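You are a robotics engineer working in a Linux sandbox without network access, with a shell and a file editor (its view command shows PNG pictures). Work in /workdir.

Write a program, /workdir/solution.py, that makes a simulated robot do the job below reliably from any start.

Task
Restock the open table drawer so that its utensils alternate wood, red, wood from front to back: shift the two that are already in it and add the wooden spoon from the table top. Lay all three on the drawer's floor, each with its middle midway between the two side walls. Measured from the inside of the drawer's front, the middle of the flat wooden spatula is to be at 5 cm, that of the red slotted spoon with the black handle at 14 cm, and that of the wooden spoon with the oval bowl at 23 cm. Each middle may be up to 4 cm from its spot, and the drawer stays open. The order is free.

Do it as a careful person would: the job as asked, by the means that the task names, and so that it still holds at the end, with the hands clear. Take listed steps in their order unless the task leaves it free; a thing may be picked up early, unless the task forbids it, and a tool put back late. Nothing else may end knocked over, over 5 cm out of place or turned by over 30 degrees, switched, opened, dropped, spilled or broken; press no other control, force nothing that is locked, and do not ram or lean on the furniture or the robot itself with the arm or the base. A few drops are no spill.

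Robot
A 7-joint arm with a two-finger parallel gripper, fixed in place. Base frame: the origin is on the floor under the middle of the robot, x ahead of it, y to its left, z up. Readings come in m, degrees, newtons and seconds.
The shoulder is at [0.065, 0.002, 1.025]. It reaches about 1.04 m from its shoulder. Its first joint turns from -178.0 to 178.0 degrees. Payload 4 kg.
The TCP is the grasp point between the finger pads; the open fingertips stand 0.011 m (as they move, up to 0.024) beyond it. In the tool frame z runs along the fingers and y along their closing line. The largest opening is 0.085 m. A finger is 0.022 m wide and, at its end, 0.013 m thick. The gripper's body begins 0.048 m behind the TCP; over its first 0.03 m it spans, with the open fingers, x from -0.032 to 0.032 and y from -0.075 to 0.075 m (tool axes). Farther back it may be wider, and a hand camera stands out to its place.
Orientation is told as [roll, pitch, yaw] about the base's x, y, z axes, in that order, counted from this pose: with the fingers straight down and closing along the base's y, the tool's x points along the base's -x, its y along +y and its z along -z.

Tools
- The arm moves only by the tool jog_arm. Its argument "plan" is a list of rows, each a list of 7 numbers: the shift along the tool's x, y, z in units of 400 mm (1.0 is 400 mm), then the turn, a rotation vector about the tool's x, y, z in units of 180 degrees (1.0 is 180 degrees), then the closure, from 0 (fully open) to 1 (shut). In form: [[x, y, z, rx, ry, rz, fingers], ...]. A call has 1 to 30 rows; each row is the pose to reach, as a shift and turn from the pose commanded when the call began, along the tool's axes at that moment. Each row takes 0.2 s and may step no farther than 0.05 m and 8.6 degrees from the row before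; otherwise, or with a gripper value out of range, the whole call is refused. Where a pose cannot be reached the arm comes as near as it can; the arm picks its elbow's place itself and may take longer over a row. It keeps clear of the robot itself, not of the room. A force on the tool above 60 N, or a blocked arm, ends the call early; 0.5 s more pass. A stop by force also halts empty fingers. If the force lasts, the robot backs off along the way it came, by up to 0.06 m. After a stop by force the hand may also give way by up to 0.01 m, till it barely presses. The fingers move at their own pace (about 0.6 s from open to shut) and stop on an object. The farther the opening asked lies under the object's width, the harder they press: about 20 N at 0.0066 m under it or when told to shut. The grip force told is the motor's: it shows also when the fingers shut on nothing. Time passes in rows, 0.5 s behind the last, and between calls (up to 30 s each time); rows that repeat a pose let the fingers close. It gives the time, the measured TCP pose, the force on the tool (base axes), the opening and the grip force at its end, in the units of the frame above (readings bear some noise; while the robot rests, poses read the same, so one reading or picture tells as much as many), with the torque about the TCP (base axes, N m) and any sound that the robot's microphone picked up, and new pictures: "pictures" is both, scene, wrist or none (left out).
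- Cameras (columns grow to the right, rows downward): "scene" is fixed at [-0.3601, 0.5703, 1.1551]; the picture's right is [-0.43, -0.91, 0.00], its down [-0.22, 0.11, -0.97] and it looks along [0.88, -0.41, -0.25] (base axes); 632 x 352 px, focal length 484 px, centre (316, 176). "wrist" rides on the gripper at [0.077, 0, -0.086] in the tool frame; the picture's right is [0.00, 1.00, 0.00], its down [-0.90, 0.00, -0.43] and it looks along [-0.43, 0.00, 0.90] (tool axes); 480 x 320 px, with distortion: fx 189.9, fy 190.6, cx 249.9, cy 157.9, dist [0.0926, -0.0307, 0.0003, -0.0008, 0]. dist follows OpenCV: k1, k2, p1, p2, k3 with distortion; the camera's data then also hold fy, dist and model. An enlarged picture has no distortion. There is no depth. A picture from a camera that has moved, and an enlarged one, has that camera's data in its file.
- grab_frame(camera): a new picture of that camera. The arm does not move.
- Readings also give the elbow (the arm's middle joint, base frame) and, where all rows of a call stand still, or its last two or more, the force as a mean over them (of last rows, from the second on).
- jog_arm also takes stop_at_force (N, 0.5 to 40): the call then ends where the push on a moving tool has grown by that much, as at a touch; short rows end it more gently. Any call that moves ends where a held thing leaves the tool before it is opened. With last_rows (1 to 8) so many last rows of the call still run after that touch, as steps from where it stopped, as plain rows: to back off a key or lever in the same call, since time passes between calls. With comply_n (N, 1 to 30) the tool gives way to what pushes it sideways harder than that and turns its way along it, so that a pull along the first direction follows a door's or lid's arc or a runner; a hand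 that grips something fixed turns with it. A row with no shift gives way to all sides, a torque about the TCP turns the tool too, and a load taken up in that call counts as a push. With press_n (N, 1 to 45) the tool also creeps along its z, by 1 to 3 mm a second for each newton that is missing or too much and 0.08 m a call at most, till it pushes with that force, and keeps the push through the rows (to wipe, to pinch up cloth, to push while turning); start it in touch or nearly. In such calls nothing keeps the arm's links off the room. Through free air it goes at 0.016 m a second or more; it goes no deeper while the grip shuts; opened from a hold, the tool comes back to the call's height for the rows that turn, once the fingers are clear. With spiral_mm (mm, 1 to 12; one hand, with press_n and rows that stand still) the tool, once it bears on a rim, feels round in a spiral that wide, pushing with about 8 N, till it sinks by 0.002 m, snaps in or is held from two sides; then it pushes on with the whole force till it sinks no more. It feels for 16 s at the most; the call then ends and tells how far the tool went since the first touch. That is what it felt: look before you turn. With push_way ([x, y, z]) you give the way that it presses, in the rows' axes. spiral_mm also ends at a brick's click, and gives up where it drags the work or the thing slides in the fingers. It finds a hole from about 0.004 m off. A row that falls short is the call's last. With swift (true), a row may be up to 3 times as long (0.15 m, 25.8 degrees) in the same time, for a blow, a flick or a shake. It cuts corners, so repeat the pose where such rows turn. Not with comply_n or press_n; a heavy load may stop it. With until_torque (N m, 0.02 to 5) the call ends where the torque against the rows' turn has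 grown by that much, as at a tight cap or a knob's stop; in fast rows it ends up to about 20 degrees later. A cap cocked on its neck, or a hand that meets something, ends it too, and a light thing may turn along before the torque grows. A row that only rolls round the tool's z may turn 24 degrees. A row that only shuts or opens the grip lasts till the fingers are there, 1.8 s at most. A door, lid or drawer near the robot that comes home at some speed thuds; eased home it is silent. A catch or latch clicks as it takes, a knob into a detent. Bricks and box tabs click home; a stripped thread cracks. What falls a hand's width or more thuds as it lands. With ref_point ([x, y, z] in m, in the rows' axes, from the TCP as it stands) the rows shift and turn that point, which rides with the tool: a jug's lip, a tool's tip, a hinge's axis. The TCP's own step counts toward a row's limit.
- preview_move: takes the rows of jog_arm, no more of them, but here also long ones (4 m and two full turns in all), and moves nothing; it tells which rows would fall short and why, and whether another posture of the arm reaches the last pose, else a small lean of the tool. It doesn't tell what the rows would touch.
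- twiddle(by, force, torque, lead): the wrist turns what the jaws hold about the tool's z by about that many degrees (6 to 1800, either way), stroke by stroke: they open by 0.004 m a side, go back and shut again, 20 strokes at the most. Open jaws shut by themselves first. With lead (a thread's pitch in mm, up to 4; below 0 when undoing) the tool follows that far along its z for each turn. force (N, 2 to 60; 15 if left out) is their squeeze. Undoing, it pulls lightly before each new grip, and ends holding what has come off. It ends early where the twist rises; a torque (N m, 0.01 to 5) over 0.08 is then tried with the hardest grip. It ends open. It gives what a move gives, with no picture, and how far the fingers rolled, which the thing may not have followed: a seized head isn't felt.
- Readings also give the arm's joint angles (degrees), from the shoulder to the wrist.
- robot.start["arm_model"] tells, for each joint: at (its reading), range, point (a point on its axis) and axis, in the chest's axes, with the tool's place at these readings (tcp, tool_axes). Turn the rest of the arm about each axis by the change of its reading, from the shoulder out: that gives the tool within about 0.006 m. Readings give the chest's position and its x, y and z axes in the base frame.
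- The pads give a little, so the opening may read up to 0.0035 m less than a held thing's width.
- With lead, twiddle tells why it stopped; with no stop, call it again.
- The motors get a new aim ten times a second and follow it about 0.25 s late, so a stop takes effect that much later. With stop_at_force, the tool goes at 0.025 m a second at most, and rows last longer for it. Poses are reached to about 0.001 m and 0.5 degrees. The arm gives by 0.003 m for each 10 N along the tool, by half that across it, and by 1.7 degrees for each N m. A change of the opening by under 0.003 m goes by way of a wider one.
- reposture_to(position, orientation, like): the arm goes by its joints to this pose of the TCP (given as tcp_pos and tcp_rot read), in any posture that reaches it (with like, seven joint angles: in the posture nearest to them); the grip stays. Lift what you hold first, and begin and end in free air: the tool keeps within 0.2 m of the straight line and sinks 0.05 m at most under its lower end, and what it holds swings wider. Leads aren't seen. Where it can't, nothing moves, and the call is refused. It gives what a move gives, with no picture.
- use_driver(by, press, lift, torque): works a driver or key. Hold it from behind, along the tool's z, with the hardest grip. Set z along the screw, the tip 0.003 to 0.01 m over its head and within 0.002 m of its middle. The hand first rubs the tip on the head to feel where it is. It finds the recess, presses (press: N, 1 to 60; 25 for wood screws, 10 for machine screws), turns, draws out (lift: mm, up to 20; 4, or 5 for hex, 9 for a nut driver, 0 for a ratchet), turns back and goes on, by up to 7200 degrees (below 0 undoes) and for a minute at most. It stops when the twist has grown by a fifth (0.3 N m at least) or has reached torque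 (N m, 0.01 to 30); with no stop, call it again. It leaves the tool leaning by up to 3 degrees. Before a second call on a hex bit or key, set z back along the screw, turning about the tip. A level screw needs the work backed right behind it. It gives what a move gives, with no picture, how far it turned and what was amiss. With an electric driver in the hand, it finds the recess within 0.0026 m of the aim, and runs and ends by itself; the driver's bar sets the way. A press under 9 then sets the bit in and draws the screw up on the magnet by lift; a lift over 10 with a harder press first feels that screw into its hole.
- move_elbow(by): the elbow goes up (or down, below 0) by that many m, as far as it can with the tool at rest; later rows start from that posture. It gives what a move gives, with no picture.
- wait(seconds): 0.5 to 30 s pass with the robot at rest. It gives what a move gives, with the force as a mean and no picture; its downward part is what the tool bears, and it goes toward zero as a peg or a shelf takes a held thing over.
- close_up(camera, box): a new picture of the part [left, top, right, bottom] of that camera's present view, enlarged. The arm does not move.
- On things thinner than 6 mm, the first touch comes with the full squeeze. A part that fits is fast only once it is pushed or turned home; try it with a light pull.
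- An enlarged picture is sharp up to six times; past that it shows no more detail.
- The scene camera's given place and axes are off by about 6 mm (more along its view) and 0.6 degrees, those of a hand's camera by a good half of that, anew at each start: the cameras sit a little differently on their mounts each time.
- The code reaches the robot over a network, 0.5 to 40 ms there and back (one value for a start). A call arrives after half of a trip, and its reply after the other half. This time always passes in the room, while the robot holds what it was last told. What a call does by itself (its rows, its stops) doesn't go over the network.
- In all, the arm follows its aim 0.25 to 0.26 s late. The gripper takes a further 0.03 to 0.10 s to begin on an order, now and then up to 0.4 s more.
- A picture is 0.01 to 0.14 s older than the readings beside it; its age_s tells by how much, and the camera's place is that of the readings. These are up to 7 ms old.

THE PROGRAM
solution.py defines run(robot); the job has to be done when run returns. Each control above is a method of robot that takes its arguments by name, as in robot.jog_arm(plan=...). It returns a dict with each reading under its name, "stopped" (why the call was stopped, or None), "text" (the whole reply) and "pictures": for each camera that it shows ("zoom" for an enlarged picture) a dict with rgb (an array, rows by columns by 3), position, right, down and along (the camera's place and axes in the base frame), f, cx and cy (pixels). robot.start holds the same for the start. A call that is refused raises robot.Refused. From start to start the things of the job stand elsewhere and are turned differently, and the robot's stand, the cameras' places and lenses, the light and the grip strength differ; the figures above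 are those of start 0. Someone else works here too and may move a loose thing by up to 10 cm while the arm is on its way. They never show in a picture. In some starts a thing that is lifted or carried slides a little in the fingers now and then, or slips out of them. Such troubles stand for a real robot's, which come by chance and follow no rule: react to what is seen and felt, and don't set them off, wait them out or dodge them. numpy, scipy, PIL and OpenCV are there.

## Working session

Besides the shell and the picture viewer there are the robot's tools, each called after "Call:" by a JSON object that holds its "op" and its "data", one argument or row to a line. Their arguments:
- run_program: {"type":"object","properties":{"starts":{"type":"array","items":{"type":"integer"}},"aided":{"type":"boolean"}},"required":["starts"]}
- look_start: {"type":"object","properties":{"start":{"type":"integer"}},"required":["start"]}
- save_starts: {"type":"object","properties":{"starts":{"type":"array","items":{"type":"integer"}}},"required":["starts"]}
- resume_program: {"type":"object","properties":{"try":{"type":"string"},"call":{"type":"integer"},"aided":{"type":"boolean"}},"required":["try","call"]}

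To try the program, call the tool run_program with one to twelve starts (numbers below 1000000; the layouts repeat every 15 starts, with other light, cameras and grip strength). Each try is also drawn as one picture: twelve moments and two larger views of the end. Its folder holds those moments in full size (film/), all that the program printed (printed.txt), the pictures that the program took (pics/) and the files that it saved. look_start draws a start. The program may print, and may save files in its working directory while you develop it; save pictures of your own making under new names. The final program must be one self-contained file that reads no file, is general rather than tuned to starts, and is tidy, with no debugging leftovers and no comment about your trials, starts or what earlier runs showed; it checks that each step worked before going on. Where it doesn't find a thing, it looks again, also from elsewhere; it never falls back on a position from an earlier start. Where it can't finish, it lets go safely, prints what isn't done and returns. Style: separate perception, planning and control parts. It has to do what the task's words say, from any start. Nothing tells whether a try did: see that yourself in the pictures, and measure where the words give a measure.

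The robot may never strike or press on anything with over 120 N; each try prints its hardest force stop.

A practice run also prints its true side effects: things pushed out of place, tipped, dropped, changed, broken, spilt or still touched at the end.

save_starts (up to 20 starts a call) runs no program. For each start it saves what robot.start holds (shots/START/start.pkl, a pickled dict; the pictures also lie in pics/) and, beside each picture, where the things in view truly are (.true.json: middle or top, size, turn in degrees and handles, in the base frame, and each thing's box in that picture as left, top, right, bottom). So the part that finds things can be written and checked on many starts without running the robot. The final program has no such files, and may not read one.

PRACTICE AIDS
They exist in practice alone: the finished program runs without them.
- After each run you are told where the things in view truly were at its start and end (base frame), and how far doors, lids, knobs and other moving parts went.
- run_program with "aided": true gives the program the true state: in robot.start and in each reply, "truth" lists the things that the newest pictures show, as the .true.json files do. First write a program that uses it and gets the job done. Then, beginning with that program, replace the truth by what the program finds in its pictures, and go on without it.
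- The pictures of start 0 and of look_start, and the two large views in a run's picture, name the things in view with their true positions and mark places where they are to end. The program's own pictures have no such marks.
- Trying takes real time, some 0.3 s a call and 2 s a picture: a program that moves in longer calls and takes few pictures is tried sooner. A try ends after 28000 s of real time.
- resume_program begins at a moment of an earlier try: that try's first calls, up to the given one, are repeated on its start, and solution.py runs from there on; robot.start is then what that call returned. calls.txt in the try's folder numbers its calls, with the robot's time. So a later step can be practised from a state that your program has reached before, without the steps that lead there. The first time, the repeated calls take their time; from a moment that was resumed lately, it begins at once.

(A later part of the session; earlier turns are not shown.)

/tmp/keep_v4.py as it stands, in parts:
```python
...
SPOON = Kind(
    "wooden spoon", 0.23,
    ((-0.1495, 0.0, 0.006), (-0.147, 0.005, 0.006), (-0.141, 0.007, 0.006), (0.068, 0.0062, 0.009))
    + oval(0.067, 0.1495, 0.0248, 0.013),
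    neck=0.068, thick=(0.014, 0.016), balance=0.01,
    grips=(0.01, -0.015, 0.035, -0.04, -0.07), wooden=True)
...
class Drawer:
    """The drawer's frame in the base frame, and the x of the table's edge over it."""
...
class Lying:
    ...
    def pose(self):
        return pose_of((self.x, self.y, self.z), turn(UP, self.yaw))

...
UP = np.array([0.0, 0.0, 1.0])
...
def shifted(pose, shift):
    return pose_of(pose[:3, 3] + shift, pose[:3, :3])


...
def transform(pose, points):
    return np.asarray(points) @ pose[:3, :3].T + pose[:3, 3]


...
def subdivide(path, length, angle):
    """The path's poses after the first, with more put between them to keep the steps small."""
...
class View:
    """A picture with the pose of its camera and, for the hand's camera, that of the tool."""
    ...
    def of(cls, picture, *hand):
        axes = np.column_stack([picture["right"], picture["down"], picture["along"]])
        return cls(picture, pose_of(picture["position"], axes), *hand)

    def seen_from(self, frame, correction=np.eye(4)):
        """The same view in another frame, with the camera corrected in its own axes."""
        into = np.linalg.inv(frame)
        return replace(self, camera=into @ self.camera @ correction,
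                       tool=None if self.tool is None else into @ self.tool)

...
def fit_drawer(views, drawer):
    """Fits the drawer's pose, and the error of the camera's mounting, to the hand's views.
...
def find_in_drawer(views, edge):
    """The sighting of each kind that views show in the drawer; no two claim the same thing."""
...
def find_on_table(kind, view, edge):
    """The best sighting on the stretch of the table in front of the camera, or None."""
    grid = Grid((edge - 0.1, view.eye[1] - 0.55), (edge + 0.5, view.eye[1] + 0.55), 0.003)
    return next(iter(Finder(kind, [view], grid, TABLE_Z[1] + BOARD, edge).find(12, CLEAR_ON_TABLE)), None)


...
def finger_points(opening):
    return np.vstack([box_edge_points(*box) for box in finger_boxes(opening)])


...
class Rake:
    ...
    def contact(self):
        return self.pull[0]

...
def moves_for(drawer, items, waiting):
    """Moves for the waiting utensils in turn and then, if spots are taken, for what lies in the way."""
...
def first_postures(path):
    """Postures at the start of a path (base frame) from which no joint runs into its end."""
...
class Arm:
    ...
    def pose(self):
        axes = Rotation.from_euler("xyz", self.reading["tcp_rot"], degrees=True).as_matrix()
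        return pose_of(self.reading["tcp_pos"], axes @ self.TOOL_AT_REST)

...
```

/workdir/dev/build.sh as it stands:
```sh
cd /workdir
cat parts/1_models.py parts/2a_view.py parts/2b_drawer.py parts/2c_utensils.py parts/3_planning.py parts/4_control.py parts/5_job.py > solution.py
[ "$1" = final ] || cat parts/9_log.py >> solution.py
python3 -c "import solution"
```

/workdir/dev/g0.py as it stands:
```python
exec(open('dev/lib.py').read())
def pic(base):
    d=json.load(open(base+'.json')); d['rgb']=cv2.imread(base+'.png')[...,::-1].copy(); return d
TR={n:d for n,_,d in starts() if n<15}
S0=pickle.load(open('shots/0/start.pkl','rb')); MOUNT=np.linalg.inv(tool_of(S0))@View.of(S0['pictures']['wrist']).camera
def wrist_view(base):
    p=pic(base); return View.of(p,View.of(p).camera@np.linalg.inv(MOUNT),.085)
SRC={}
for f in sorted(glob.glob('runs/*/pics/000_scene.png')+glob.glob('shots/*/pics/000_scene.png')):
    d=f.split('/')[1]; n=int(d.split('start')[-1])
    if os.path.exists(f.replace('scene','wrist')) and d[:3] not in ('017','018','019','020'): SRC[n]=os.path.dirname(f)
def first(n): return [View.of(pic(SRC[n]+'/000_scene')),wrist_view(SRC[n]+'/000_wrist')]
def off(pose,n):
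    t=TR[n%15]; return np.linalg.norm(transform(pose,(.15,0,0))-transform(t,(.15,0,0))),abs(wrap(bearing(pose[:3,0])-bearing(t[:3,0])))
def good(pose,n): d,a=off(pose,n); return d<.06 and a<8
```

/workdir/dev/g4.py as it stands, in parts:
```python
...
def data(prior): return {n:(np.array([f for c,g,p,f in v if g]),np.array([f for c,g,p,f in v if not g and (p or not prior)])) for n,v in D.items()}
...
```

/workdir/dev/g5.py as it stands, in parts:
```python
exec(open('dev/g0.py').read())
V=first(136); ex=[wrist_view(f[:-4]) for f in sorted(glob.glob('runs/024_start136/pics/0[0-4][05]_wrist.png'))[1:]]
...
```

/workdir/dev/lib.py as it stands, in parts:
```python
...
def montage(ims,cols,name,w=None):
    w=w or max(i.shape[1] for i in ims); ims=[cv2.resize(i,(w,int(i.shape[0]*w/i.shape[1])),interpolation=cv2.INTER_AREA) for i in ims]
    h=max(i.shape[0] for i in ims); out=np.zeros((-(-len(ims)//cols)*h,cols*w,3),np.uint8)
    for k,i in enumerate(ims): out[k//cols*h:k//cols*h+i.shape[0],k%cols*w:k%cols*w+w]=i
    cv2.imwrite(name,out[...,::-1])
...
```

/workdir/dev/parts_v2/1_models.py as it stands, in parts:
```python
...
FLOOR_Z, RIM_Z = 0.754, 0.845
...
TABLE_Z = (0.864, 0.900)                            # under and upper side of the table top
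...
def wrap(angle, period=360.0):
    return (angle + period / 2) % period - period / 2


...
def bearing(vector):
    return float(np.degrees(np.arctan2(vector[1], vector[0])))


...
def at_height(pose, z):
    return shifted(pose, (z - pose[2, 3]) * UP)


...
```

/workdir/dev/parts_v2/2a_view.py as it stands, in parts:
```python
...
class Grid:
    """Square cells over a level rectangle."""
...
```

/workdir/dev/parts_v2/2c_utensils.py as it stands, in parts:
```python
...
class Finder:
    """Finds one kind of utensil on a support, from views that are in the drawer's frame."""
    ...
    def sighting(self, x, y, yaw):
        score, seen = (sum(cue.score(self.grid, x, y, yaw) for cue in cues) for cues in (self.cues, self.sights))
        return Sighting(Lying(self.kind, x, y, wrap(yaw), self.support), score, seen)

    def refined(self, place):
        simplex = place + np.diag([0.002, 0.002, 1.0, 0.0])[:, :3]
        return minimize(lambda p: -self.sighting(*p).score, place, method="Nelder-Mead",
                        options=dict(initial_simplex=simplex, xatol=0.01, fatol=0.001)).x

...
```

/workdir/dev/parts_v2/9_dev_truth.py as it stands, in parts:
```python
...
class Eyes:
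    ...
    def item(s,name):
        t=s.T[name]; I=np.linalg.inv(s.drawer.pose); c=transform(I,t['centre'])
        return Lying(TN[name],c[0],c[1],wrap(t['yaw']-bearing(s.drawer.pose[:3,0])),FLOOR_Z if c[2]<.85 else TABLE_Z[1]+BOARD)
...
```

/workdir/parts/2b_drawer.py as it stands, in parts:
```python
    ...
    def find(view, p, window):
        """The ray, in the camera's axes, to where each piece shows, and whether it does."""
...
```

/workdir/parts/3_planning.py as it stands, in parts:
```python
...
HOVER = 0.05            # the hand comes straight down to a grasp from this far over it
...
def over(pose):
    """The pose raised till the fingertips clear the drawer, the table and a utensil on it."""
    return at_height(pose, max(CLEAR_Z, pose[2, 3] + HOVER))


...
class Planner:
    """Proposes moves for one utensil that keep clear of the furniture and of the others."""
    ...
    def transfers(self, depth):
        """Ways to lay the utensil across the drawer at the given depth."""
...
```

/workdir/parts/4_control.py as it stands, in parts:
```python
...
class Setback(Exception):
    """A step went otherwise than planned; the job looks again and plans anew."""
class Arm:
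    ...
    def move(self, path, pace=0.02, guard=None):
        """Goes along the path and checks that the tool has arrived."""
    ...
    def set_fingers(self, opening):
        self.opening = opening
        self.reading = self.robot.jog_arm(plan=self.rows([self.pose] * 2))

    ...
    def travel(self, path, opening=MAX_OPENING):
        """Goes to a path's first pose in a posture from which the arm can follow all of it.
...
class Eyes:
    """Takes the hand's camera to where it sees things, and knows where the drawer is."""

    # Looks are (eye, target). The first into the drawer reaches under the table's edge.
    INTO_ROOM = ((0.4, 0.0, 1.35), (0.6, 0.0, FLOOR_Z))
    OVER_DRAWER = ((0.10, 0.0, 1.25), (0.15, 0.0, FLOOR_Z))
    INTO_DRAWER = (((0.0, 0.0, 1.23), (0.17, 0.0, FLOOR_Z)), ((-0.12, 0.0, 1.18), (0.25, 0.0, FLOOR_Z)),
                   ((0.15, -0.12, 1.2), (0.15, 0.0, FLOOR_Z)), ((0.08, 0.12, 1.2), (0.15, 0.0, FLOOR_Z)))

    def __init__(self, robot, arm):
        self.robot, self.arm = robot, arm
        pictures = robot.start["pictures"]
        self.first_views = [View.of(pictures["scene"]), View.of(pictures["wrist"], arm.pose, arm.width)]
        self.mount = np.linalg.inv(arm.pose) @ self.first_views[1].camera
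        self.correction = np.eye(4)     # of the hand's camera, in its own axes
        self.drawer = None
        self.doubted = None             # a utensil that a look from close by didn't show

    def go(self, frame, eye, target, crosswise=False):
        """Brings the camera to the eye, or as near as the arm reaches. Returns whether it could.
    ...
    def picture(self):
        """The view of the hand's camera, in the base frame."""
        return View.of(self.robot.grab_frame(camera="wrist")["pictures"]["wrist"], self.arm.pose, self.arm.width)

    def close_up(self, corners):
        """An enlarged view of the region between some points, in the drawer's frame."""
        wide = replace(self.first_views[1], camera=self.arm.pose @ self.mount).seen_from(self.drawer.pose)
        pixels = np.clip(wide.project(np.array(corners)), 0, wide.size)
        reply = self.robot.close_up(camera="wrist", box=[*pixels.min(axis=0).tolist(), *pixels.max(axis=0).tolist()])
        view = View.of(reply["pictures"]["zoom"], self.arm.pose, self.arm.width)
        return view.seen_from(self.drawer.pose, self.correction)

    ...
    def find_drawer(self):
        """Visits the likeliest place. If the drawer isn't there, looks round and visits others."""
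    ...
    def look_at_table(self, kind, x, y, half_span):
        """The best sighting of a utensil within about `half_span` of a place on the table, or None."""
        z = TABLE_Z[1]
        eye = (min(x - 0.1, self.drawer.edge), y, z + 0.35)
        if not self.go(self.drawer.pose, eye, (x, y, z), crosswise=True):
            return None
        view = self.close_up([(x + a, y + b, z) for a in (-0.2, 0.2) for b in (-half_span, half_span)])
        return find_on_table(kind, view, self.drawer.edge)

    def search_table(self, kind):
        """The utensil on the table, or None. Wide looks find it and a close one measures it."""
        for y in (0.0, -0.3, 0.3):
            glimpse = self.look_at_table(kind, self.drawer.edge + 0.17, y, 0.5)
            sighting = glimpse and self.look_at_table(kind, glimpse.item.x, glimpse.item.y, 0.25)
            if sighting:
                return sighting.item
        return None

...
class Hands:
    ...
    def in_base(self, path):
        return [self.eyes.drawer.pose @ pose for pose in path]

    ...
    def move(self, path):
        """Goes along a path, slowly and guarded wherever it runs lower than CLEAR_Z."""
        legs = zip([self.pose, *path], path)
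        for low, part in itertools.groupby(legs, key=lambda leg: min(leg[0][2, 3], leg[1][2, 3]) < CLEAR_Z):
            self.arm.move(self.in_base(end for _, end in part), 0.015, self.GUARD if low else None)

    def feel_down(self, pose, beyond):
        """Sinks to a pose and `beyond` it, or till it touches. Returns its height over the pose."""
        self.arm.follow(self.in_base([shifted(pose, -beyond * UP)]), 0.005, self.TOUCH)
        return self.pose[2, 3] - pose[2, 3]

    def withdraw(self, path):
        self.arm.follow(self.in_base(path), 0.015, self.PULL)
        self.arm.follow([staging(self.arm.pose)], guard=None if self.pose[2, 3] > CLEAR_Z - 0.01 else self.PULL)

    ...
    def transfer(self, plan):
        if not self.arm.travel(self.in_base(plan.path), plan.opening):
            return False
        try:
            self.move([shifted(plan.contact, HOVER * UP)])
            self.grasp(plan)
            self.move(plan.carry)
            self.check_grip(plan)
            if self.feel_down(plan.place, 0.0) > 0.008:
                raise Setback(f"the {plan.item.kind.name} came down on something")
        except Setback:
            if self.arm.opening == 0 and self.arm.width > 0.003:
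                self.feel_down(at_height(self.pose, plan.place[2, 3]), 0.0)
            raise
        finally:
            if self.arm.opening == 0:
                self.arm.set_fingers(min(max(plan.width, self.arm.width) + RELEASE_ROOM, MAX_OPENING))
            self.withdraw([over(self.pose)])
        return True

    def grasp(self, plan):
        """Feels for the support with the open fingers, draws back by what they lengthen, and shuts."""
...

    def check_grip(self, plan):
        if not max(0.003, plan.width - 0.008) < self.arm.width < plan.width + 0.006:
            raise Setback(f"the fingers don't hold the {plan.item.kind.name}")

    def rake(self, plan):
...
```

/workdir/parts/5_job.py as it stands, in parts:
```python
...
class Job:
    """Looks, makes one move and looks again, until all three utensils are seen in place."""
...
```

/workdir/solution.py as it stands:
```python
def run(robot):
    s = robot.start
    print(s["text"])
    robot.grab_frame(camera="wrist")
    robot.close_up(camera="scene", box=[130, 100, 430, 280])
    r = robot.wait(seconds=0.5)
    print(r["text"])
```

```bash
cd /workdir && cat parts/1_models.py
```

```text
"""Restock the open drawer: spatula, slotted spoon and wooden spoon from front to back.

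The program finds the drawer, then repeats "look, choose a step, do it" until its pictures
show all three utensils in place. A step either carries a utensil to its spot or, where the
hand has no room to grasp it, first rakes it into the open with the fingertips.

Parts: models, geometry, perception, planning, control, the job.

Unless said otherwise, places are in the drawer's frame, in metres. Its origin lies on the
room's floor under the middle of the inside of the drawer's front; x runs into the table,
y to the left and z up. Angles are in degrees, poses are 4 x 4 matrices.
"""
import functools
import itertools
from dataclasses import dataclass, replace

import cv2
import numpy as np
from scipy.ndimage import map_coordinates
from scipy.optimize import least_squares, minimize
from scipy.spatial.transform import Rotation

# ======================================================================================
# Models: the shapes of the furniture, the utensils and the hand
# ======================================================================================

HALF_WIDTH, DEPTH, WALL = 0.225, 0.40, 0.012        # the drawer's inside and its walls
FLOOR_Z, RIM_Z = 0.754, 0.845
PANEL_X, PANEL_HALF, PANEL_Z = -0.031, 0.249, (0.735, 0.859)    # the drawer's face
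BEVEL = 0.0015                                      # what rounded corners take off an outline
TABLE_Z = (0.864, 0.900)                            # under and upper side of the table top
EDGE_X = 0.285                                      # the table's edge, the drawer drawn out
BOARD = 0.011                                       # what a chopping board adds to the table

ALLOWED_ERROR = 0.04                                # from a utensil's middle to its spot


@dataclass(frozen=True, eq=False)
class Kind:
    """A utensil. Stations run along it from its middle towards its head."""
    name: str
    spot: float         # where its middle belongs, from the inside of the drawer's front
    profile: tuple      # (station, half width, height of the outline over the support)
    neck: float         # the station where the head begins
    thick: tuple        # the height of the top of the handle and of the head
    balance: float      # the station of the centre of mass
    grips: tuple        # stations fit for the fingers, the best first
    wooden: bool

    def half_width(self, station):
        return np.interp(station, *np.array(self.profile).T[:2])

    def height(self, station):
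        return np.interp(station, *np.array(self.profile).T[::2])

    def top(self, station):
        return self.thick[int(station > self.neck)]

    @property
    def half_length(self):
        return self.profile[-1][0]

    def rim(self):
        """Points round it, in its own frame."""
        stations = np.linspace(-self.half_length, self.half_length, 61)
        return np.vstack([np.column_stack([stations, side * self.half_width(stations), self.height(stations)])
                          for side in (-1, 1)])


def oval(start, end, half_width, height):
    """The profile of an oval bowl, from just past its neck to its tip."""
    return tuple(((start + end) / 2 - (end - start) / 2 * np.cos(a), half_width * np.sin(a), height)
                 for a in np.radians(np.arange(30, 181, 10)))


SPATULA = Kind(
    "wooden spatula", 0.05,
    ((-0.1485, 0.0, 0.006), (-0.146, 0.0055, 0.006), (-0.140, 0.0085, 0.006),
     (-0.125, 0.0085, 0.006), (-0.113, 0.0057, 0.006), (0.074, 0.0052, 0.006),
     (0.079, 0.007, 0.006), (0.089, 0.017, 0.006), (0.099, 0.0255, 0.006),
     (0.107, 0.0283, 0.006), (0.144, 0.0283, 0.006), (0.147, 0.02, 0.006), (0.1485, 0.0, 0.006)),
    neck=0.074, thick=(0.011, 0.011), balance=0.015,
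    grips=(0.01, -0.02, 0.04, -0.05, -0.08), wooden=True)
SLOTTED = Kind(
    "red slotted spoon", 0.14,
    ((-0.162, 0.0, 0.009), (-0.158, 0.008, 0.009), (-0.150, 0.012, 0.009), (-0.12, 0.0125, 0.009),
     (-0.08, 0.011, 0.010), (-0.042, 0.009, 0.011), (-0.040, 0.005, 0.011), (0.066, 0.005, 0.014))
    + oval(0.066, 0.162, 0.033, 0.019),
    neck=0.066, thick=(0.018, 0.023), balance=-0.025,
    grips=(-0.06, -0.08, -0.015, 0.01, -0.105, 0.035), wooden=False)
SPOON = Kind(
    "wooden spoon", 0.23,
    ((-0.1495, 0.0, 0.006), (-0.147, 0.005, 0.006), (-0.141, 0.007, 0.006), (0.068, 0.0062, 0.009))
    + oval(0.067, 0.1495, 0.0248, 0.013),
    neck=0.068, thick=(0.014, 0.016), balance=0.01,
    grips=(0.01, -0.015, 0.035, -0.04, -0.07), wooden=True)
KINDS = (SPATULA, SLOTTED, SPOON)

MAX_OPENING, FINGER_HALF, FINGER_THICK = 0.085, 0.011, 0.013
SHOULDER = np.array([0.06, 0.0, 1.025])             # base frame
UPPER_ARM, FOREARM = 0.421, 0.314
WRIST_BACK = 0.31                                   # from the TCP back to the wrist
WRIST_REACH = 0.722                                 # from the shoulder to the wrist, at most
JOINT_LIMITS = np.array([170, 120, 170, 140, 170, 113, 168])
HAND_BOXES = (                                      # tool frame: low corner, high corner
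    ((-0.016, -0.075, -0.094), (0.016, 0.075, -0.035)),     # outer finger links
    ((-0.032, -0.040, -0.100), (0.032, 0.040, -0.048)),     # body
    ((-0.054, -0.018, -0.120), (-0.030, 0.018, -0.082)),    # connector
    ((0.064, -0.015, -0.116), (0.094, 0.015, -0.083)),      # camera
    ((0.030, -0.015, -0.122), (0.099, 0.015, -0.098)),      # its bracket
    ((0.035, -0.048, -0.162), (0.079, 0.048, -0.139)))      # housing on the last link
HAND_CYLINDERS = ((0.040, -0.20, -0.098), (0.050, -0.36, -0.20))    # radius, from z, to z


def tip_reach(opening):
    """How far the fingertips stand beyond the TCP; they swing on 57 mm links."""
    return 0.024 - 0.057 + np.sqrt(0.057 ** 2 - (opening / 2 - 0.005) ** 2)


def finger_boxes(opening):
    tip, inner = tip_reach(opening), opening / 2
    boxes = [((-0.020, -inner - 0.032, tip - 0.075), (0.020, inner + 0.032, tip - 0.044))]
    for low, high in ((inner, inner + FINGER_THICK), (-inner - FINGER_THICK, -inner)):
        boxes.append(((-FINGER_HALF, low, tip - 0.044), (FINGER_HALF, high, tip)))
    return boxes


@dataclass(frozen=True)
class Drawer:
    """The drawer's frame in the base frame, and the x of the table's edge over it."""
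    pose: np.ndarray
    edge: float


@dataclass(frozen=True)
class Lying:
    """A utensil at rest: its middle, the heading of its head and the height of its support."""
    kind: Kind
    x: float
    y: float
    yaw: float
    z: float

    @property
    def pose(self):
        return pose_of((self.x, self.y, self.z), turn(UP, self.yaw))

    @property
    def axis(self):
        return heading(self.yaw)

    @property
    def in_drawer(self):
        return self.z < RIM_Z

    @property
    def error(self):
        """The distance from its middle to its spot."""
        return float(np.hypot(self.x - self.kind.spot, self.y)) if self.in_drawer else np.inf

    @property
    def skew(self):
        """Its angle to a line straight across the drawer."""
        return abs(wrap(self.yaw - 90, 180))

    @property
    def footprint(self):
        """Points round it, just over its support."""
        return transform(self.pose, self.kind.rim * (1, 1, 0) + 0.002 * UP)

    def at(self, station):
        """The point of the support under a station."""
        return np.array([self.x, self.y, self.z]) + station * self.axis

    def is_like(self, other):
        """Whether the other is the same utensil in the same place, as far as pictures can tell."""
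        return (self.kind is other.kind and np.linalg.norm(self.at(0) - other.at(0)) < 0.005
                and abs(wrap(self.yaw - other.yaw)) < 3)


# ======================================================================================
# Geometry
# ======================================================================================

UP = np.array([0.0, 0.0, 1.0])


def unit(vector):
    return np.asarray(vector, float) / np.linalg.norm(vector)


def wrap(angle, period=360.0):
    return (angle + period / 2) % period - period / 2


def heading(yaw):
    return np.array([np.cos(np.radians(yaw)), np.sin(np.radians(yaw)), 0.0])


def bearing(vector):
    return float(np.degrees(np.arctan2(vector[1], vector[0])))


def turn(axis, angle):
    return Rotation.from_rotvec(unit(axis) * angle, degrees=True).as_matrix()


def pose_of(position, rotation=None):
    pose = np.eye(4)
    pose[:3, 3] = position
    if rotation is not None:
        pose[:3, :3] = rotation
    return pose


def shifted(pose, shift):
    return pose_of(pose[:3, 3] + shift, pose[:3, :3])


def at_height(pose, z):
    return shifted(pose, (z - pose[2, 3]) * UP)


def transform(pose, points):
    return np.asarray(points) @ pose[:3, :3].T + pose[:3, 3]


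def pointing_down(tool_x):
    """The tool's axes with the fingers straight down and its x along a level direction."""
    return np.column_stack([tool_x, np.cross(-UP, tool_x), -UP])


def difference(a, b):
    """The shift and the rotation vector that lead from pose a to pose b, along a's axes."""
    step = np.linalg.inv(a) @ b
    return step[:3, 3], Rotation.from_matrix(step[:3, :3]).as_rotvec(degrees=True)


def between(a, b, share):
    shift, spin = difference(a, b)
    return a @ pose_of(shift * share, Rotation.from_rotvec(spin * share, degrees=True).as_matrix())


def subdivide(path, length, angle):
    """The path's poses after the first, with more put between them to keep the steps small."""
    poses = []
    for a, b in zip(path, path[1:]):
        shift, spin = difference(a, b)
        count = max(1, int(np.ceil(max(np.linalg.norm(shift) / length, np.linalg.norm(spin) / angle))))
        poses += [between(a, b, (i + 1) / count) for i in range(count)]
    return poses


def line_points(a, b, spacing):
    return np.linspace(a, b, max(2, int(np.ceil(np.linalg.norm(np.subtract(b, a)) / spacing)) + 1))


def box_edge_points(low, high, spacing=0.007):
    corners = [np.array(c) for c in itertools.product(*zip(low, high))]
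    return np.vstack([line_points(a, b, spacing) for a, b in itertools.combinations(corners, 2)
                      if np.count_nonzero(a != b) == 1])


class Boxes:
    """Solid boxes, each given by its own frame, its low corner and its high corner."""

    def __init__(self, boxes):
        self.boxes = [(np.linalg.inv(frame), np.add(low, high) / 2, np.subtract(high, low) / 2)
                      for frame, low, high in boxes]

    @classmethod
    def furniture(cls, edge):
        side, back = HALF_WIDTH + WALL, DEPTH + WALL
        boxes = [((edge, -2, TABLE_Z[0]), (2, 2, TABLE_Z[1])),
                 ((-WALL, HALF_WIDTH, FLOOR_Z), (back, side, RIM_Z)),
                 ((-WALL, -side, FLOOR_Z), (back, -HALF_WIDTH, RIM_Z)),
                 ((-WALL, -side, FLOOR_Z), (0, side, RIM_Z)),
                 ((DEPTH, -side, FLOOR_Z), (back, side, RIM_Z)),
                 ((PANEL_X, -PANEL_HALF, PANEL_Z[0]), (-WALL, PANEL_HALF, PANEL_Z[1]))]
        return cls([(np.eye(4), low, high) for low, high in boxes])

    @classmethod
    def utensils(cls, items):
        boxes = []
        for item in items:
            kind = item.kind
            cuts = (-kind.half_length, -0.04, kind.neck, kind.half_length)
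            for a, b in zip(cuts, cuts[1:]):
                half = kind.half_width(np.linspace(a, b, 20)).max()
                boxes.append((item.pose, (a, -half, -0.01), (b, half, kind.top(b))))
        return cls(boxes)

    @classmethod
    def hand(cls, tool, opening):
        """What the hand's camera has in front of it: the fingers, their links and the body."""
        tip, inner = tip_reach(opening), opening / 2
        links = [((-0.02, min(a, b), -0.094), (0.02, max(a, b), tip - 0.044))
                 for a, b in ((inner, 0.075), (-inner, -0.075))]
        body = ((-0.032, -0.075, -0.1), (0.032, 0.075, -0.064))
        return cls([(tool, low, high) for low, high in (*finger_boxes(opening)[1:], *links, body)])

    def distance(self, points):
        """The least distance to the points; it is negative if one of them is inside a box."""
        least = np.inf
        for into, middle, half in self.boxes:
            out = np.abs(transform(into, points) - middle) - half
            inside = np.minimum(out.max(axis=1), 0)
            least = min(least, (np.linalg.norm(np.maximum(out, 0), axis=1) + inside).min())
        return least

    def hide(self, points, eye, grown=0.0):
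        """Which of the points lie behind a box for an eye, the boxes grown on all sides."""
        hidden = np.zeros(points.shape[:-1], bool)
        for into, middle, half in self.boxes:
            start = transform(into, eye) - middle
            ray = np.moveaxis((points - eye) @ into[:3, :3].T, -1, 0) + 1e-12
            enter, leave = 0.0, 1.0
            for s, r, h in zip(start, ray, half + grown):
                enter = np.maximum(enter, -s / r - h / np.abs(r))
                leave = np.minimum(leave, -s / r + h / np.abs(r))
            hidden |= enter < leave
        return hidden
```

```bash
cd /workdir && cp /tmp/keep_v4.py solution.py && cat dev/lib.py && cat > dev/q1.py <<'EOF'
exec(open('dev/g0.py').read())
R='runs/030_start402/pics/'
v=[wrist_view(R+'005_wrist'),wrist_view(R+'010_wrist')]
dr,corr,fit=fit_drawer(v,Drawer(TR[12],.285)); print(dr,fit,TR[12])
def z(n): 
    p=pic(R+n+'_zoom'); return View.of(p,View.of(p).camera@np.linalg.inv(MOUNT),.085).seen_from(dr.pose,corr)
f=find_in_drawer([z('140')],dr.edge); print(f.values() and [(s.item.kind.name,s.item.x,s.item.y,s.item.yaw) for s in f.values()])
s=find_on_table(SPOON,z('149'),dr.edge); print(s.item.x,s.item.y,s.item.yaw,s.clearness)
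items=[x.item for x in f.values()]+[s.item]
for m in moves_for(dr,items,[s.item]):
    if next(first_postures([dr.pose@p for p in m.path]),None) is not None: break
print(m.contact.round(3),m.place.round(3))
P=subdivide([shifted(m.contact,.001*UP),*m.carry],.015,7)
for i,p in enumerate(P): print(i//25,i%25+1,p[:3,3].round(4),p[:3,2].round(2),transform(p,finger_points(m.width))[:,2].min().round(4),(p@np.linalg.inv(m.contact)@m.item.pose)[:3,3].round(4))
pickle.dump([dr.pose@p for p in P],open('/tmp/P402.pkl','wb'))
EOF
python3 dev/q1.py
```

```text
import pickle,glob,json,time,sys,os
for _p in ['1_models','2a_view','2b_drawer','2c_utensils','3_planning']:
    if os.path.exists(f'parts/{_p}.py'): exec(compile(open(f'parts/{_p}.py').read(),_p,'exec'))
def tool_of(r): return pose_of(r['tcp_pos'],Rotation.from_euler('xyz',r['tcp_rot'],degrees=True).as_matrix()@np.diag([-1.,1,-1]))
def true_drawer(t):
    yaw=t['yaw']+90
    return pose_of(np.array([*t['top'][:2],0])-.2*heading(yaw),turn(UP,yaw))
def starts():
    for n in sorted(int(p.split('/')[1]) for p in glob.glob('shots/*')):
        S=pickle.load(open(f'shots/{n}/start.pkl','rb'))
        T={t['name']:t for f in glob.glob(f'shots/{n}/pics/*.true.json') for t in json.load(open(f))['things']}
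        if 'spoon drawer' not in T: print(n,'no truth'); continue
        yield n,[View.of(S['pictures']['scene']),View.of(S['pictures']['wrist'],tool_of(S),S['grip_width'])],true_drawer(T['spoon drawer'])
def logs(pat='runs/00[4-7]*/log.pkl'):
    for r in sorted(glob.glob(pat)):
        yield r.split('/')[1],pickle.load(open(r,'rb'))
def view_of(e): return View.of(e['pic']) if e['tag']=='start_scene' else View.of(e['pic'],e['tool'],e['w'])
TN={'wooden spatula':SPATULA,'slotted spoon':SLOTTED,'wooden spoon':SPOON}
def true_items(e):
    out={}
    for n,k in TN.items():
        if n in e['truth']:
            t=e['truth'][n]; c=transform(np.linalg.inv(e['drawer']),t['centre'])
            out[k]=Lying(k,c[0],c[1],wrap(t['yaw']-bearing(e['drawer'][:3,0])),FLOOR_Z if c[2]<.85 else TABLE_Z[1]+BOARD)
    return out
KN={k.name:k for k in KINDS}
def unplain(v):
        if 'view' in v: return View(**v['view'])
        if 'lying' in v: return Lying(KN[v['lying'][0]],*v['lying'][1:])
        if 'kind' in v: return KN[v['kind']]
        if 'drawer' in v: return Drawer(*v['drawer'])
    if isinstance(v,list): return [unplain(x) for x in v]
    return v
def log2(run): return [{k:unplain(v) for k,v in e.items()} for e in pickle.load(open(f'runs/{run}/log2.pkl','rb'))]
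def montage(ims,cols,name,w=None):
    w=w or max(i.shape[1] for i in ims); ims=[cv2.resize(i,(w,int(i.shape[0]*w/i.shape[1])),interpolation=cv2.INTER_AREA) for i in ims]
    h=max(i.shape[0] for i in ims); out=np.zeros((-(-len(ims)//cols)*h,cols*w,3),np.uint8)
    for k,i in enumerate(ims): out[k//cols*h:k//cols*h+i.shape[0],k%cols*w:k%cols*w+w]=i
    cv2.imwrite(name,out[...,::-1])
def draw(view,items,cols=((0,255,0),(0,255,255),(255,0,255),(0,0,255)),im=None):
    im=np.ascontiguousarray(view.picture['rgb']).copy() if im is None else im
    for it,c in zip(items,itertools.cycle(cols)):
        for p in view.project(transform(it.pose,it.kind.rim))[::2]: cv2.circle(im,(int(p[0]),int(p[1])),1,c,-1)
    return im
Drawer(pose=array([[ 0.99998204,  0.0059928 ,  0.        ,  0.26210458],
       [-0.0059928 ,  0.99998204,  0.        ,  0.43525943],
       [ 0.        ,  0.        ,  1.        ,  0.        ],
       [ 0.        ,  0.        ,  0.        ,  1.        ]]), edge=np.float64(0.2872801119928021)) 0.8666666666666667 [[1.    0.    0.    0.263]
 [0.    1.    0.    0.435]
 [0.    0.    1.    0.   ]
 [0.    0.    0.    1.   ]]
[('wooden spatula', np.float64(0.0575984563975448), np.float64(-0.0008071876478343018), np.float64(-89.9603659674429)), ('red slotted spoon', np.float64(0.13833656369525682), np.float64(-0.0012544271572915045), np.float64(-90.03027520909563))]
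0.4628986118760497 -0.25920386619765196 -89.74009673913042 0.9277075
[[-0.005  0.996  0.087  0.461]
 [ 1.     0.005  0.    -0.269]
 [-0.     0.087 -0.996  0.937]
 [ 0.     0.     0.     1.   ]] [[-0.     0.94   0.342  0.222]
 [ 1.     0.     0.    -0.01 ]
 [ 0.     0.342 -0.94   0.786]
 [ 0.     0.     0.     1.   ]]
0 1 [ 0.4614 -0.2692  0.9496] [ 0.09  0.   -1.  ] 0.924 [ 0.4629 -0.2592  0.924 ]
0 2 [ 0.4486 -0.2692  0.9496] [ 0.09  0.   -1.  ] 0.924 [ 0.4501 -0.2592  0.924 ]
0 3 [ 0.4358 -0.2692  0.9496] [ 0.09  0.   -1.  ] 0.924 [ 0.4372 -0.2592  0.924 ]
0 4 [ 0.4229 -0.2692  0.9496] [ 0.09  0.   -1.  ] 0.924 [ 0.4244 -0.2592  0.924 ]
0 5 [ 0.4101 -0.2692  0.9496] [ 0.09  0.   -1.  ] 0.924 [ 0.4116 -0.2592  0.924 ]
0 6 [ 0.3973 -0.2692  0.9496] [ 0.09  0.   -1.  ] 0.924 [ 0.3988 -0.2592  0.924 ]
0 7 [ 0.3973 -0.2548  0.9498] [ 0.1   0.   -0.99] 0.924 [ 0.3991 -0.2448  0.9242]
0 8 [ 0.3973 -0.2404  0.95  ] [ 0.12  0.   -0.99] 0.9239 [ 0.3995 -0.2304  0.9245]
0 9 [ 0.3973 -0.226   0.9502] [ 0.13  0.   -0.99] 0.9239 [ 0.3999 -0.216   0.9247]
0 10 [ 0.3973 -0.2116  0.9504] [ 0.14  0.   -0.99] 0.9238 [ 0.4003 -0.2016  0.9249]
0 11 [ 0.3973 -0.1972  0.9506] [ 0.16  0.   -0.99] 0.9238 [ 0.4006 -0.1872  0.9252]
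0 12 [ 0.3973 -0.1828  0.9508] [ 0.17  0.   -0.98] 0.9238 [ 0.401  -0.1728  0.9254]
0 13 [ 0.3973 -0.1684  0.951 ] [ 0.19  0.   -0.98] 0.9238 [ 0.4014 -0.1584  0.9257]
0 14 [ 0.3973 -0.154   0.9512] [ 0.2   0.   -0.98] 0.9238 [ 0.4017 -0.144   0.9259]
0 15 [ 0.3973 -0.1396  0.9514] [ 0.22  0.   -0.98] 0.9238 [ 0.4021 -0.1296  0.9262]
0 16 [ 0.3973 -0.1252  0.9516] [ 0.23  0.   -0.97] 0.9238 [ 0.4025 -0.1152  0.9265]
0 17 [ 0.3973 -0.1108  0.9518] [ 0.24  0.   -0.97] 0.9238 [ 0.4028 -0.1008  0.9268]
0 18 [ 0.3973 -0.0964  0.952 ] [ 0.26  0.   -0.97] 0.9238 [ 0.4032 -0.0864  0.927 ]
0 19 [ 0.3973 -0.082   0.9522] [ 0.27  0.   -0.96] 0.9238 [ 0.4036 -0.072   0.9273]
0 20 [ 0.3973 -0.0676  0.9524] [ 0.29  0.   -0.96] 0.9238 [ 0.4039 -0.0576  0.9276]
0 21 [ 0.3973 -0.0532  0.9526] [ 0.3   0.   -0.95] 0.9239 [ 0.4043 -0.0432  0.9279]
0 22 [ 0.3973 -0.0388  0.9528] [ 0.31  0.   -0.95] 0.9239 [ 0.4047 -0.0288  0.9282]
0 23 [ 0.3973 -0.0244  0.953 ] [ 0.33  0.   -0.94] 0.9239 [ 0.405  -0.0144  0.9285]
0 24 [ 0.3973 -0.01    0.9532] [ 0.34  0.   -0.94] 0.924 [0.4054 0.     0.9289]
0 25 [ 0.3839 -0.01    0.9532] [ 0.34  0.   -0.94] 0.924 [ 0.392  -0.      0.9289]
1 1 [ 0.3706 -0.01    0.9532] [ 0.34  0.   -0.94] 0.924 [ 0.3787 -0.      0.9289]
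1 2 [ 0.3573 -0.01    0.9532] [ 0.34  0.   -0.94] 0.924 [ 0.3654 -0.      0.9289]
1 3 [ 0.3439 -0.01    0.9532] [ 0.34  0.   -0.94] 0.924 [ 0.352  -0.      0.9289]
1 4 [ 0.3306 -0.01    0.9532] [ 0.34  0.   -0.94] 0.924 [ 0.3387 -0.      0.9289]
1 5 [ 0.3173 -0.01    0.9532] [ 0.34  0.   -0.94] 0.924 [ 0.3254 -0.      0.9289]
1 6 [ 0.3083 -0.01    0.9447] [ 0.34  0.   -0.94] 0.9155 [ 0.3164 -0.      0.9204]
1 7 [ 0.2993 -0.01    0.9362] [ 0.34  0.   -0.94] 0.907 [ 0.3074 -0.      0.9119]
1 8 [ 0.2923 -0.01    0.9362] [ 0.34  0.   -0.94] 0.907 [ 0.3004 -0.      0.9119]
1 9 [ 0.2853 -0.01    0.934 ] [ 0.34  0.   -0.94] 0.9048 [ 0.2934 -0.      0.9096]
1 10 [ 0.2783 -0.01    0.9313] [ 0.34  0.   -0.94] 0.9021 [ 0.2864 -0.      0.907 ]
1 11 [ 0.2713 -0.01    0.9294] [ 0.34  0.   -0.94] 0.9002 [ 0.2794 -0.      0.9051]
1 12 [ 0.2643 -0.01    0.9251] [ 0.34  0.   -0.94] 0.8959 [ 0.2724 -0.      0.9008]
1 13 [ 0.2573 -0.01    0.9229] [ 0.34  0.   -0.94] 0.8937 [ 0.2654 -0.      0.8986]
1 14 [ 0.2503 -0.01    0.9183] [ 0.34  0.   -0.94] 0.8892 [ 0.2584 -0.      0.894 ]
1 15 [ 0.2447 -0.01    0.9075] [ 0.34  0.   -0.94] 0.8783 [ 0.2528 -0.      0.8832]
1 16 [ 0.2391 -0.01    0.8966] [ 0.34  0.   -0.94] 0.8674 [ 0.2472 -0.      0.8723]
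1 17 [ 0.2335 -0.01    0.8857] [ 0.34  0.   -0.94] 0.8566 [ 0.2416 -0.      0.8614]
1 18 [ 0.2279 -0.01    0.8749] [ 0.34  0.   -0.94] 0.8457 [ 0.236  -0.      0.8506]
1 19 [ 0.2224 -0.01    0.864 ] [ 0.34  0.   -0.94] 0.8348 [ 0.2304 -0.      0.8397]
1 20 [ 0.2224 -0.01    0.8519] [ 0.34  0.   -0.94] 0.8228 [ 0.2304 -0.      0.8276]
1 21 [ 0.2224 -0.01    0.8399] [ 0.34  0.   -0.94] 0.8107 [ 0.2304 -0.      0.8156]
1 22 [ 0.2224 -0.01    0.8278] [ 0.34  0.   -0.94] 0.7987 [ 0.2304 -0.      0.8035]
1 23 [ 0.2224 -0.01    0.8158] [ 0.34  0.   -0.94] 0.7866 [ 0.2304 -0.      0.7915]
```

```bash
cd /workdir && cat > dev/q2.py <<'EOF'
exec(open('dev/g0.py').read())
R='runs/030_start402/pics/'
v=[wrist_view(R+'005_wrist'),wrist_view(R+'010_wrist')]
dr,corr,fit=fit_drawer(v,Drawer(TR[12],.285))
def z(n): 
    p=pic(R+n+'_zoom'); return View.of(p,View.of(p).camera@np.linalg.inv(MOUNT),.085).seen_from(dr.pose,corr)
ims=[]
for n in '171 176 180 184 189 193 197 202 206'.split():
    view=z(n); edge=dr.edge
    grid = Grid((edge - 0.1, view.eye[1] - 0.55), (edge + 0.5, view.eye[1] + 0.55), 0.003)
    print(n,view.eye.round(2))
    for sup in (.911,.9):
        F=Finder(SPOON,[view],grid,sup,edge); S=F.find(12,0)
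        t=F.sighting(*F.refined(np.array([.294,0,-90.])))
        print('  ',sup,'true: %.3f %.3f %.1f c%.2f/%.2f'%(t.item.x,t.item.y,t.item.yaw,t.clearness,t.seen),[('%.3f %.3f %.0f c%.2f/%.2f'%(s.item.x,s.item.y,s.item.yaw,s.clearness,s.seen)) for s in S[:3]])
    ims.append(view.picture['rgb'])
montage(ims,3,'/tmp/m.png',w=560)
EOF
python3 dev/q2.py
```

```text
171 [ 0.   -0.    1.23]
   0.911 true: 0.287 0.010 -87.9 c0.81/0.83 ['0.286 0.015 -88 c0.81/0.86', '0.286 0.015 -88 c0.80/0.86', '0.286 0.034 -87 c0.66/1.00']
   0.9 true: 0.297 0.005 -88.4 c0.84/0.82 ['0.297 0.005 -88 c0.84/0.82', '0.296 0.032 -87 c0.65/1.00', '0.296 0.030 -87 c0.65/1.00']
176 [ 0.29 -0.    1.25]
   0.911 true: 0.294 0.004 -91.7 c0.42/0.60 ['0.637 0.306 -141 c0.48/1.00', '0.318 -0.146 -97 c0.52/0.83', '0.316 -0.188 -96 c0.52/0.84']
   0.9 true: 0.294 0.002 -91.7 c0.44/0.61 ['0.660 0.321 -138 c0.48/1.00', '0.647 0.314 -141 c0.47/1.00', '0.318 -0.192 -96 c0.54/0.83']
180 [ 0.29 -0.3   1.25]
   0.911 true: 0.296 0.004 -90.2 c0.50/0.54 ['0.598 -0.251 -90 c0.47/1.00', '0.600 -0.165 86 c0.45/1.00', '0.295 -0.423 86 c0.58/0.77']
   0.9 true: 0.296 0.004 -90.2 c0.54/0.54 ['0.607 -0.275 -90 c0.46/1.00', '0.295 -0.450 85 c0.59/0.77', '0.610 -0.188 -88 c0.45/1.00']
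184 [0.24 0.22 1.23]
   0.911 true: 0.281 -0.002 -93.0 c0.26/0.14 ['0.660 0.282 -142 c0.45/1.00', '0.658 0.285 -141 c0.44/1.00', '0.738 0.302 -105 c0.41/1.00']
   0.9 true: 0.296 0.002 -90.3 c0.22/0.18 ['0.673 0.281 -143 c0.45/0.97', '0.659 0.295 21 c0.44/0.86', '0.647 0.267 -144 c0.38/1.00']
189 [0.   0.   1.23]
   0.911 true: 0.287 0.008 -87.8 c0.83/0.82 ['0.287 0.014 -88 c0.82/0.85', '0.286 0.018 -88 c0.79/0.87', '0.284 0.062 91 c0.66/0.89']
   0.9 true: 0.297 0.006 -88.4 c0.84/0.83 ['0.297 0.006 -88 c0.84/0.83', '0.296 0.032 -87 c0.66/1.00', '0.294 0.066 91 c0.66/0.91']
193 [-0.12 -0.    1.18]
   0.911 true: 0.280 0.004 -89.3 c0.71/1.00 ['0.280 0.003 -89 c0.71/1.00', '0.280 0.005 -89 c0.71/1.00', '0.277 -0.069 -91 c0.61/1.00']
   0.9 true: 0.296 0.002 -88.9 c0.71/1.00 ['0.296 0.002 -89 c0.71/1.00', '0.296 0.030 -89 c0.59/1.00', '0.293 -0.070 -92 c0.58/1.00']
197 [ 0.15 -0.12  1.2 ]
   0.911 true: 0.291 -0.001 -87.1 c0.74/0.79 ['0.291 -0.001 -87 c0.74/0.79', '0.291 -0.001 -87 c0.74/0.79', '0.292 -0.031 -88 c0.67/0.73']
   0.9 true: 0.295 -0.002 -89.6 c0.69/0.80 ['0.295 -0.002 -90 c0.69/0.80', '0.297 0.020 -86 c0.58/0.86', '0.298 -0.031 -87 c0.66/0.77']
202 [0.08 0.12 1.2 ]
   0.911 true: 0.288 0.003 -88.3 c0.79/0.50 ['0.288 0.071 -84 c0.58/0.83', '0.288 0.058 -85 c0.59/0.80', '0.287 0.077 88 c0.59/0.77']
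   0.9 true: 0.295 0.001 -89.8 c0.78/0.54 ['0.295 0.070 90 c0.59/0.83', '0.297 0.067 -84 c0.55/0.88', '0.294 0.094 -87 c0.53/0.90']
206 [-0.12 -0.    1.18]
   0.911 true: 0.280 0.004 -89.5 c0.71/1.00 ['0.280 0.004 -89 c0.71/1.00', '0.279 0.024 -87 c0.62/1.00', '0.278 -0.067 -91 c0.60/1.00']
   0.9 true: 0.297 0.002 -88.9 c0.70/1.00 ['0.297 0.002 -89 c0.70/1.00', '0.297 0.022 -88 c0.61/1.00', '0.293 -0.068 -92 c0.57/1.00']
```

View /tmp/m.png

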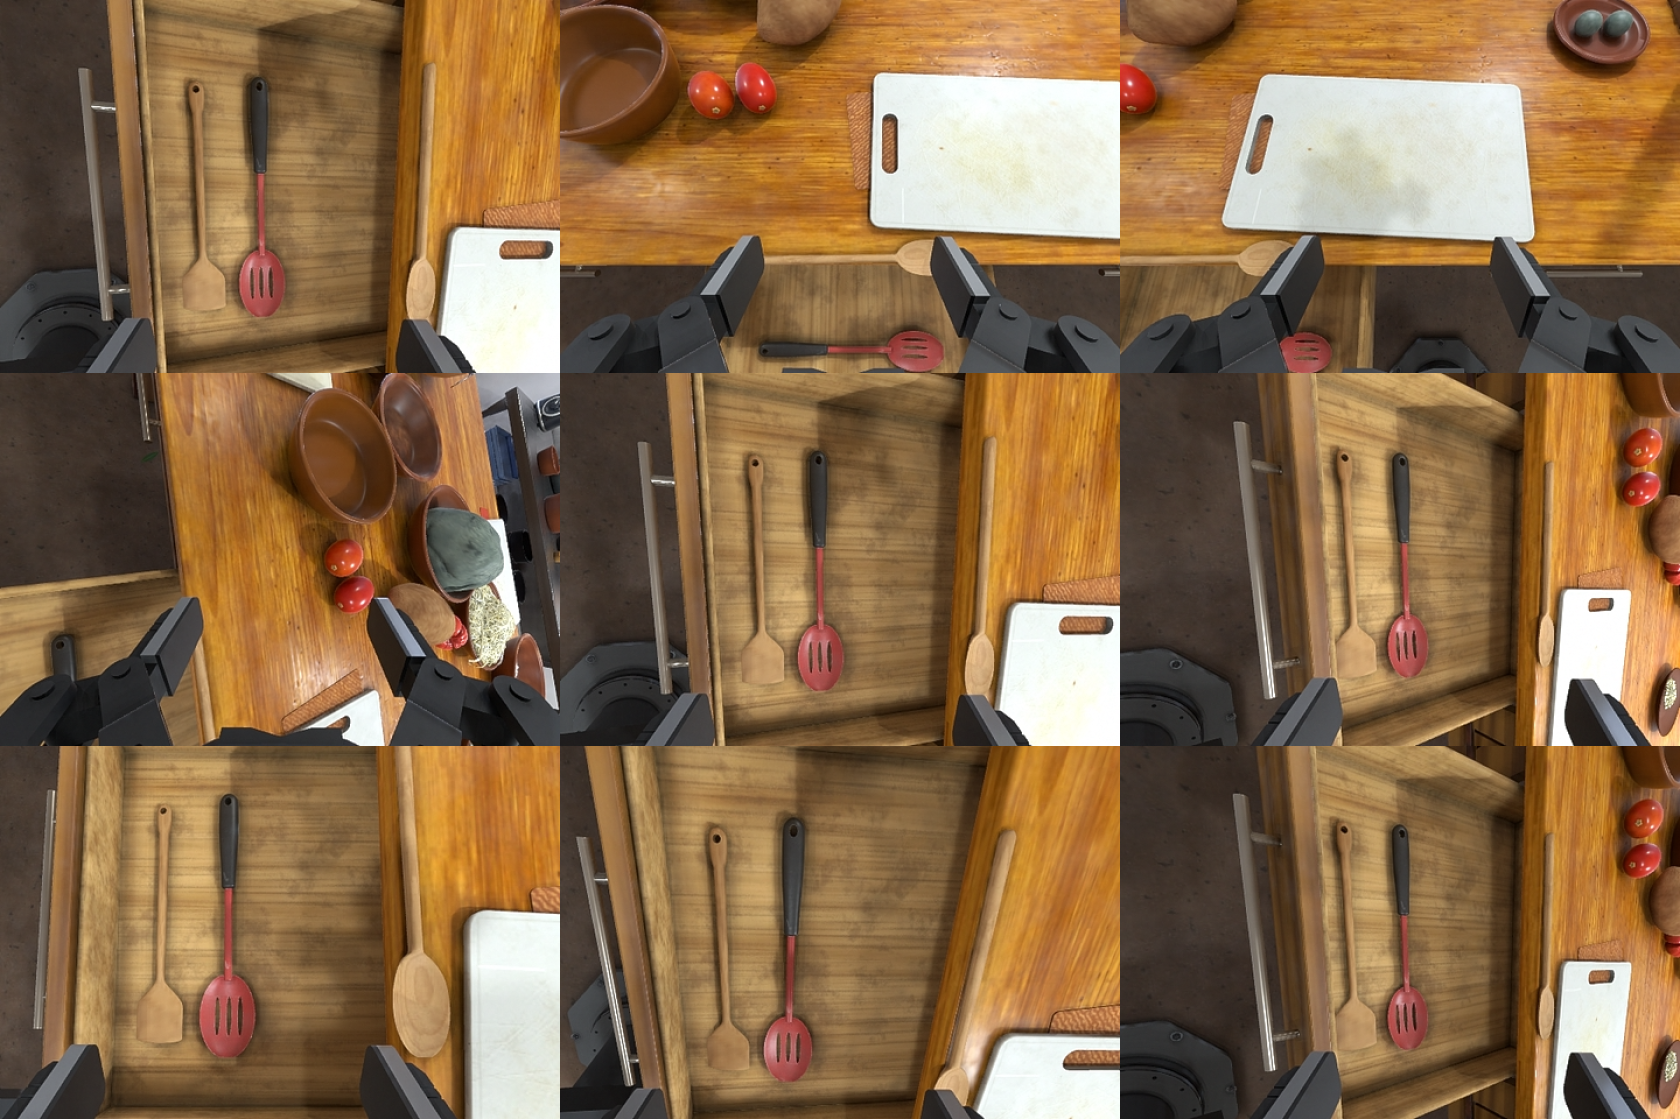

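```bash
cd /workdir && python3 - <<'EOF'
p='parts/4_control.py'; s=open(p).read()
s=s.replace("""        eye = (min(x - 0.1, self.drawer.edge), y, z + 0.35)
""","""        eye = (min(x - 0.17, self.drawer.edge), y, z + 0.35)
""")
s=s.replace("""        for y in (0.0, -0.3, 0.3):
            glimpse = self.look_at_table(kind, self.drawer.edge + 0.17, y, 0.5)
""","""        for behind_edge, y in self.ON_TABLE:
            glimpse = self.look_at_table(kind, self.drawer.edge + behind_edge, y, 0.5)
""")
s=s.replace("""((0.08, 0.12, 1.2), (0.15, 0.0, FLOOR_Z)))
""","""((0.08, 0.12, 1.2), (0.15, 0.0, FLOOR_Z)))
    ON_TABLE = ((0.17, 0.0), (0.17, -0.3), (0.0, 0.0), (0.17, 0.3), (-0.08, -0.1))      # from the table's edge
""")
s=s.replace("""            self.move(plan.carry)
            self.check_grip(plan)
""","""            self.carry(plan)
""")
s=s.replace("""    def check_grip(self, plan):
        if not max(0.003, plan.width - 0.008) < self.arm.width < plan.width + 0.006:
            raise Setback(f"the fingers don't hold the {plan.item.kind.name}")
""","""    def carry(self, plan):
        \"\"\"A utensil that has slid down in the fingers may brush the table; it is then carried on higher.\"\"\"
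        try:
            self.move(plan.carry)
        except Setback:
            if self.pose[2, 3] < TABLE_Z[1] or not self.holds(plan):
                raise
            self.arm.move([shifted(self.arm.pose, 0.02 * UP)])
            self.move([at_height(plan.carry[-1], self.pose[2, 3]), plan.carry[-1]])
        self.check_grip(plan)

    def holds(self, plan):
        return max(0.003, plan.width - 0.008) < self.arm.width < plan.width + 0.006

    def check_grip(self, plan):
        if not self.holds(plan):
            raise Setback(f"the fingers don't hold the {plan.item.kind.name}")
""")
open(p,'w').write(s)
EOF
cat > parts/9_edge.py <<'EOF'


# ---- dev scenario: set the spoon down near the edge, gather looks with the truth ----
def run(robot):
    import pickle
    rng=np.random.default_rng(int(abs(robot.start['pictures']['wrist']['rgb'].astype(int).sum())))
    job=Job(robot); eyes,hands=job.eyes,job.hands; arm=hands.arm; data=[]
    eyes.find_drawer(); dr=eyes.drawer; into=np.linalg.inv(dr.pose)
    def truth():
        T=robot.grab_frame(camera='wrist').get('truth') or []
        T=T['things'] if isinstance(T,dict) else T
        for t in T:
            if t['name']=='wooden spoon': return (*transform(into,t['centre']).round(4).tolist(),round(wrap(t['yaw']-bearing(dr.pose[:3,0])),1))
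    spoon=eyes.search_table(SPOON)
    for target in (rng.uniform(.305,.335),rng.uniform(.289,.296)):
        if spoon is None: print('NOT FOUND'); break
        for m in Planner(dr,spoon,[]).transfers(.23):
            if arm.travel(hands.in_base(m.path),m.opening): break
        try:
            hands.move([shifted(m.contact,HOVER*UP)]); hands.grasp(m)
            a=shifted(m.contact,.02*UP); mid=(a@np.linalg.inv(m.contact)@spoon.pose)[:3,3]
            b=shifted(a,(target-mid[0],-mid[1]+rng.uniform(-.01,.03),0))
            hands.move([a,b]); hands.feel_down(shifted(b,-.02*UP),.015)
        except Setback as e: print('setback',e)
        arm.set_fingers(.03); hands.withdraw([over(hands.pose)])
        for cw in (True,False):
          for off,h in ((.17,.35),(.25,.35),(.12,.28)):
            x=dr.edge+.01
            if eyes.go(dr.pose,(x-off,0,.9+h),(x,0,.9),crosswise=cw):
                v=eyes.close_up([(x+a,b,.9) for a in (-.2,.2) for b in (-.25,.25)])
                data.append(dict(view=v.__dict__,cw=cw,off=off,truth=truth(),edge=dr.edge))
        spoon=eyes.search_table(SPOON)
        print('target %.3f'%target,'truth',data[-1]['truth'],'found',spoon and np.round([spoon.x,spoon.y,spoon.yaw],3))
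    pickle.dump(data,open('edge.pkl','wb'))
EOF
sh dev/build.sh final && cat parts/9_edge.py >> solution.py && python3 -c "import solution"
```

```text
(no output)
```

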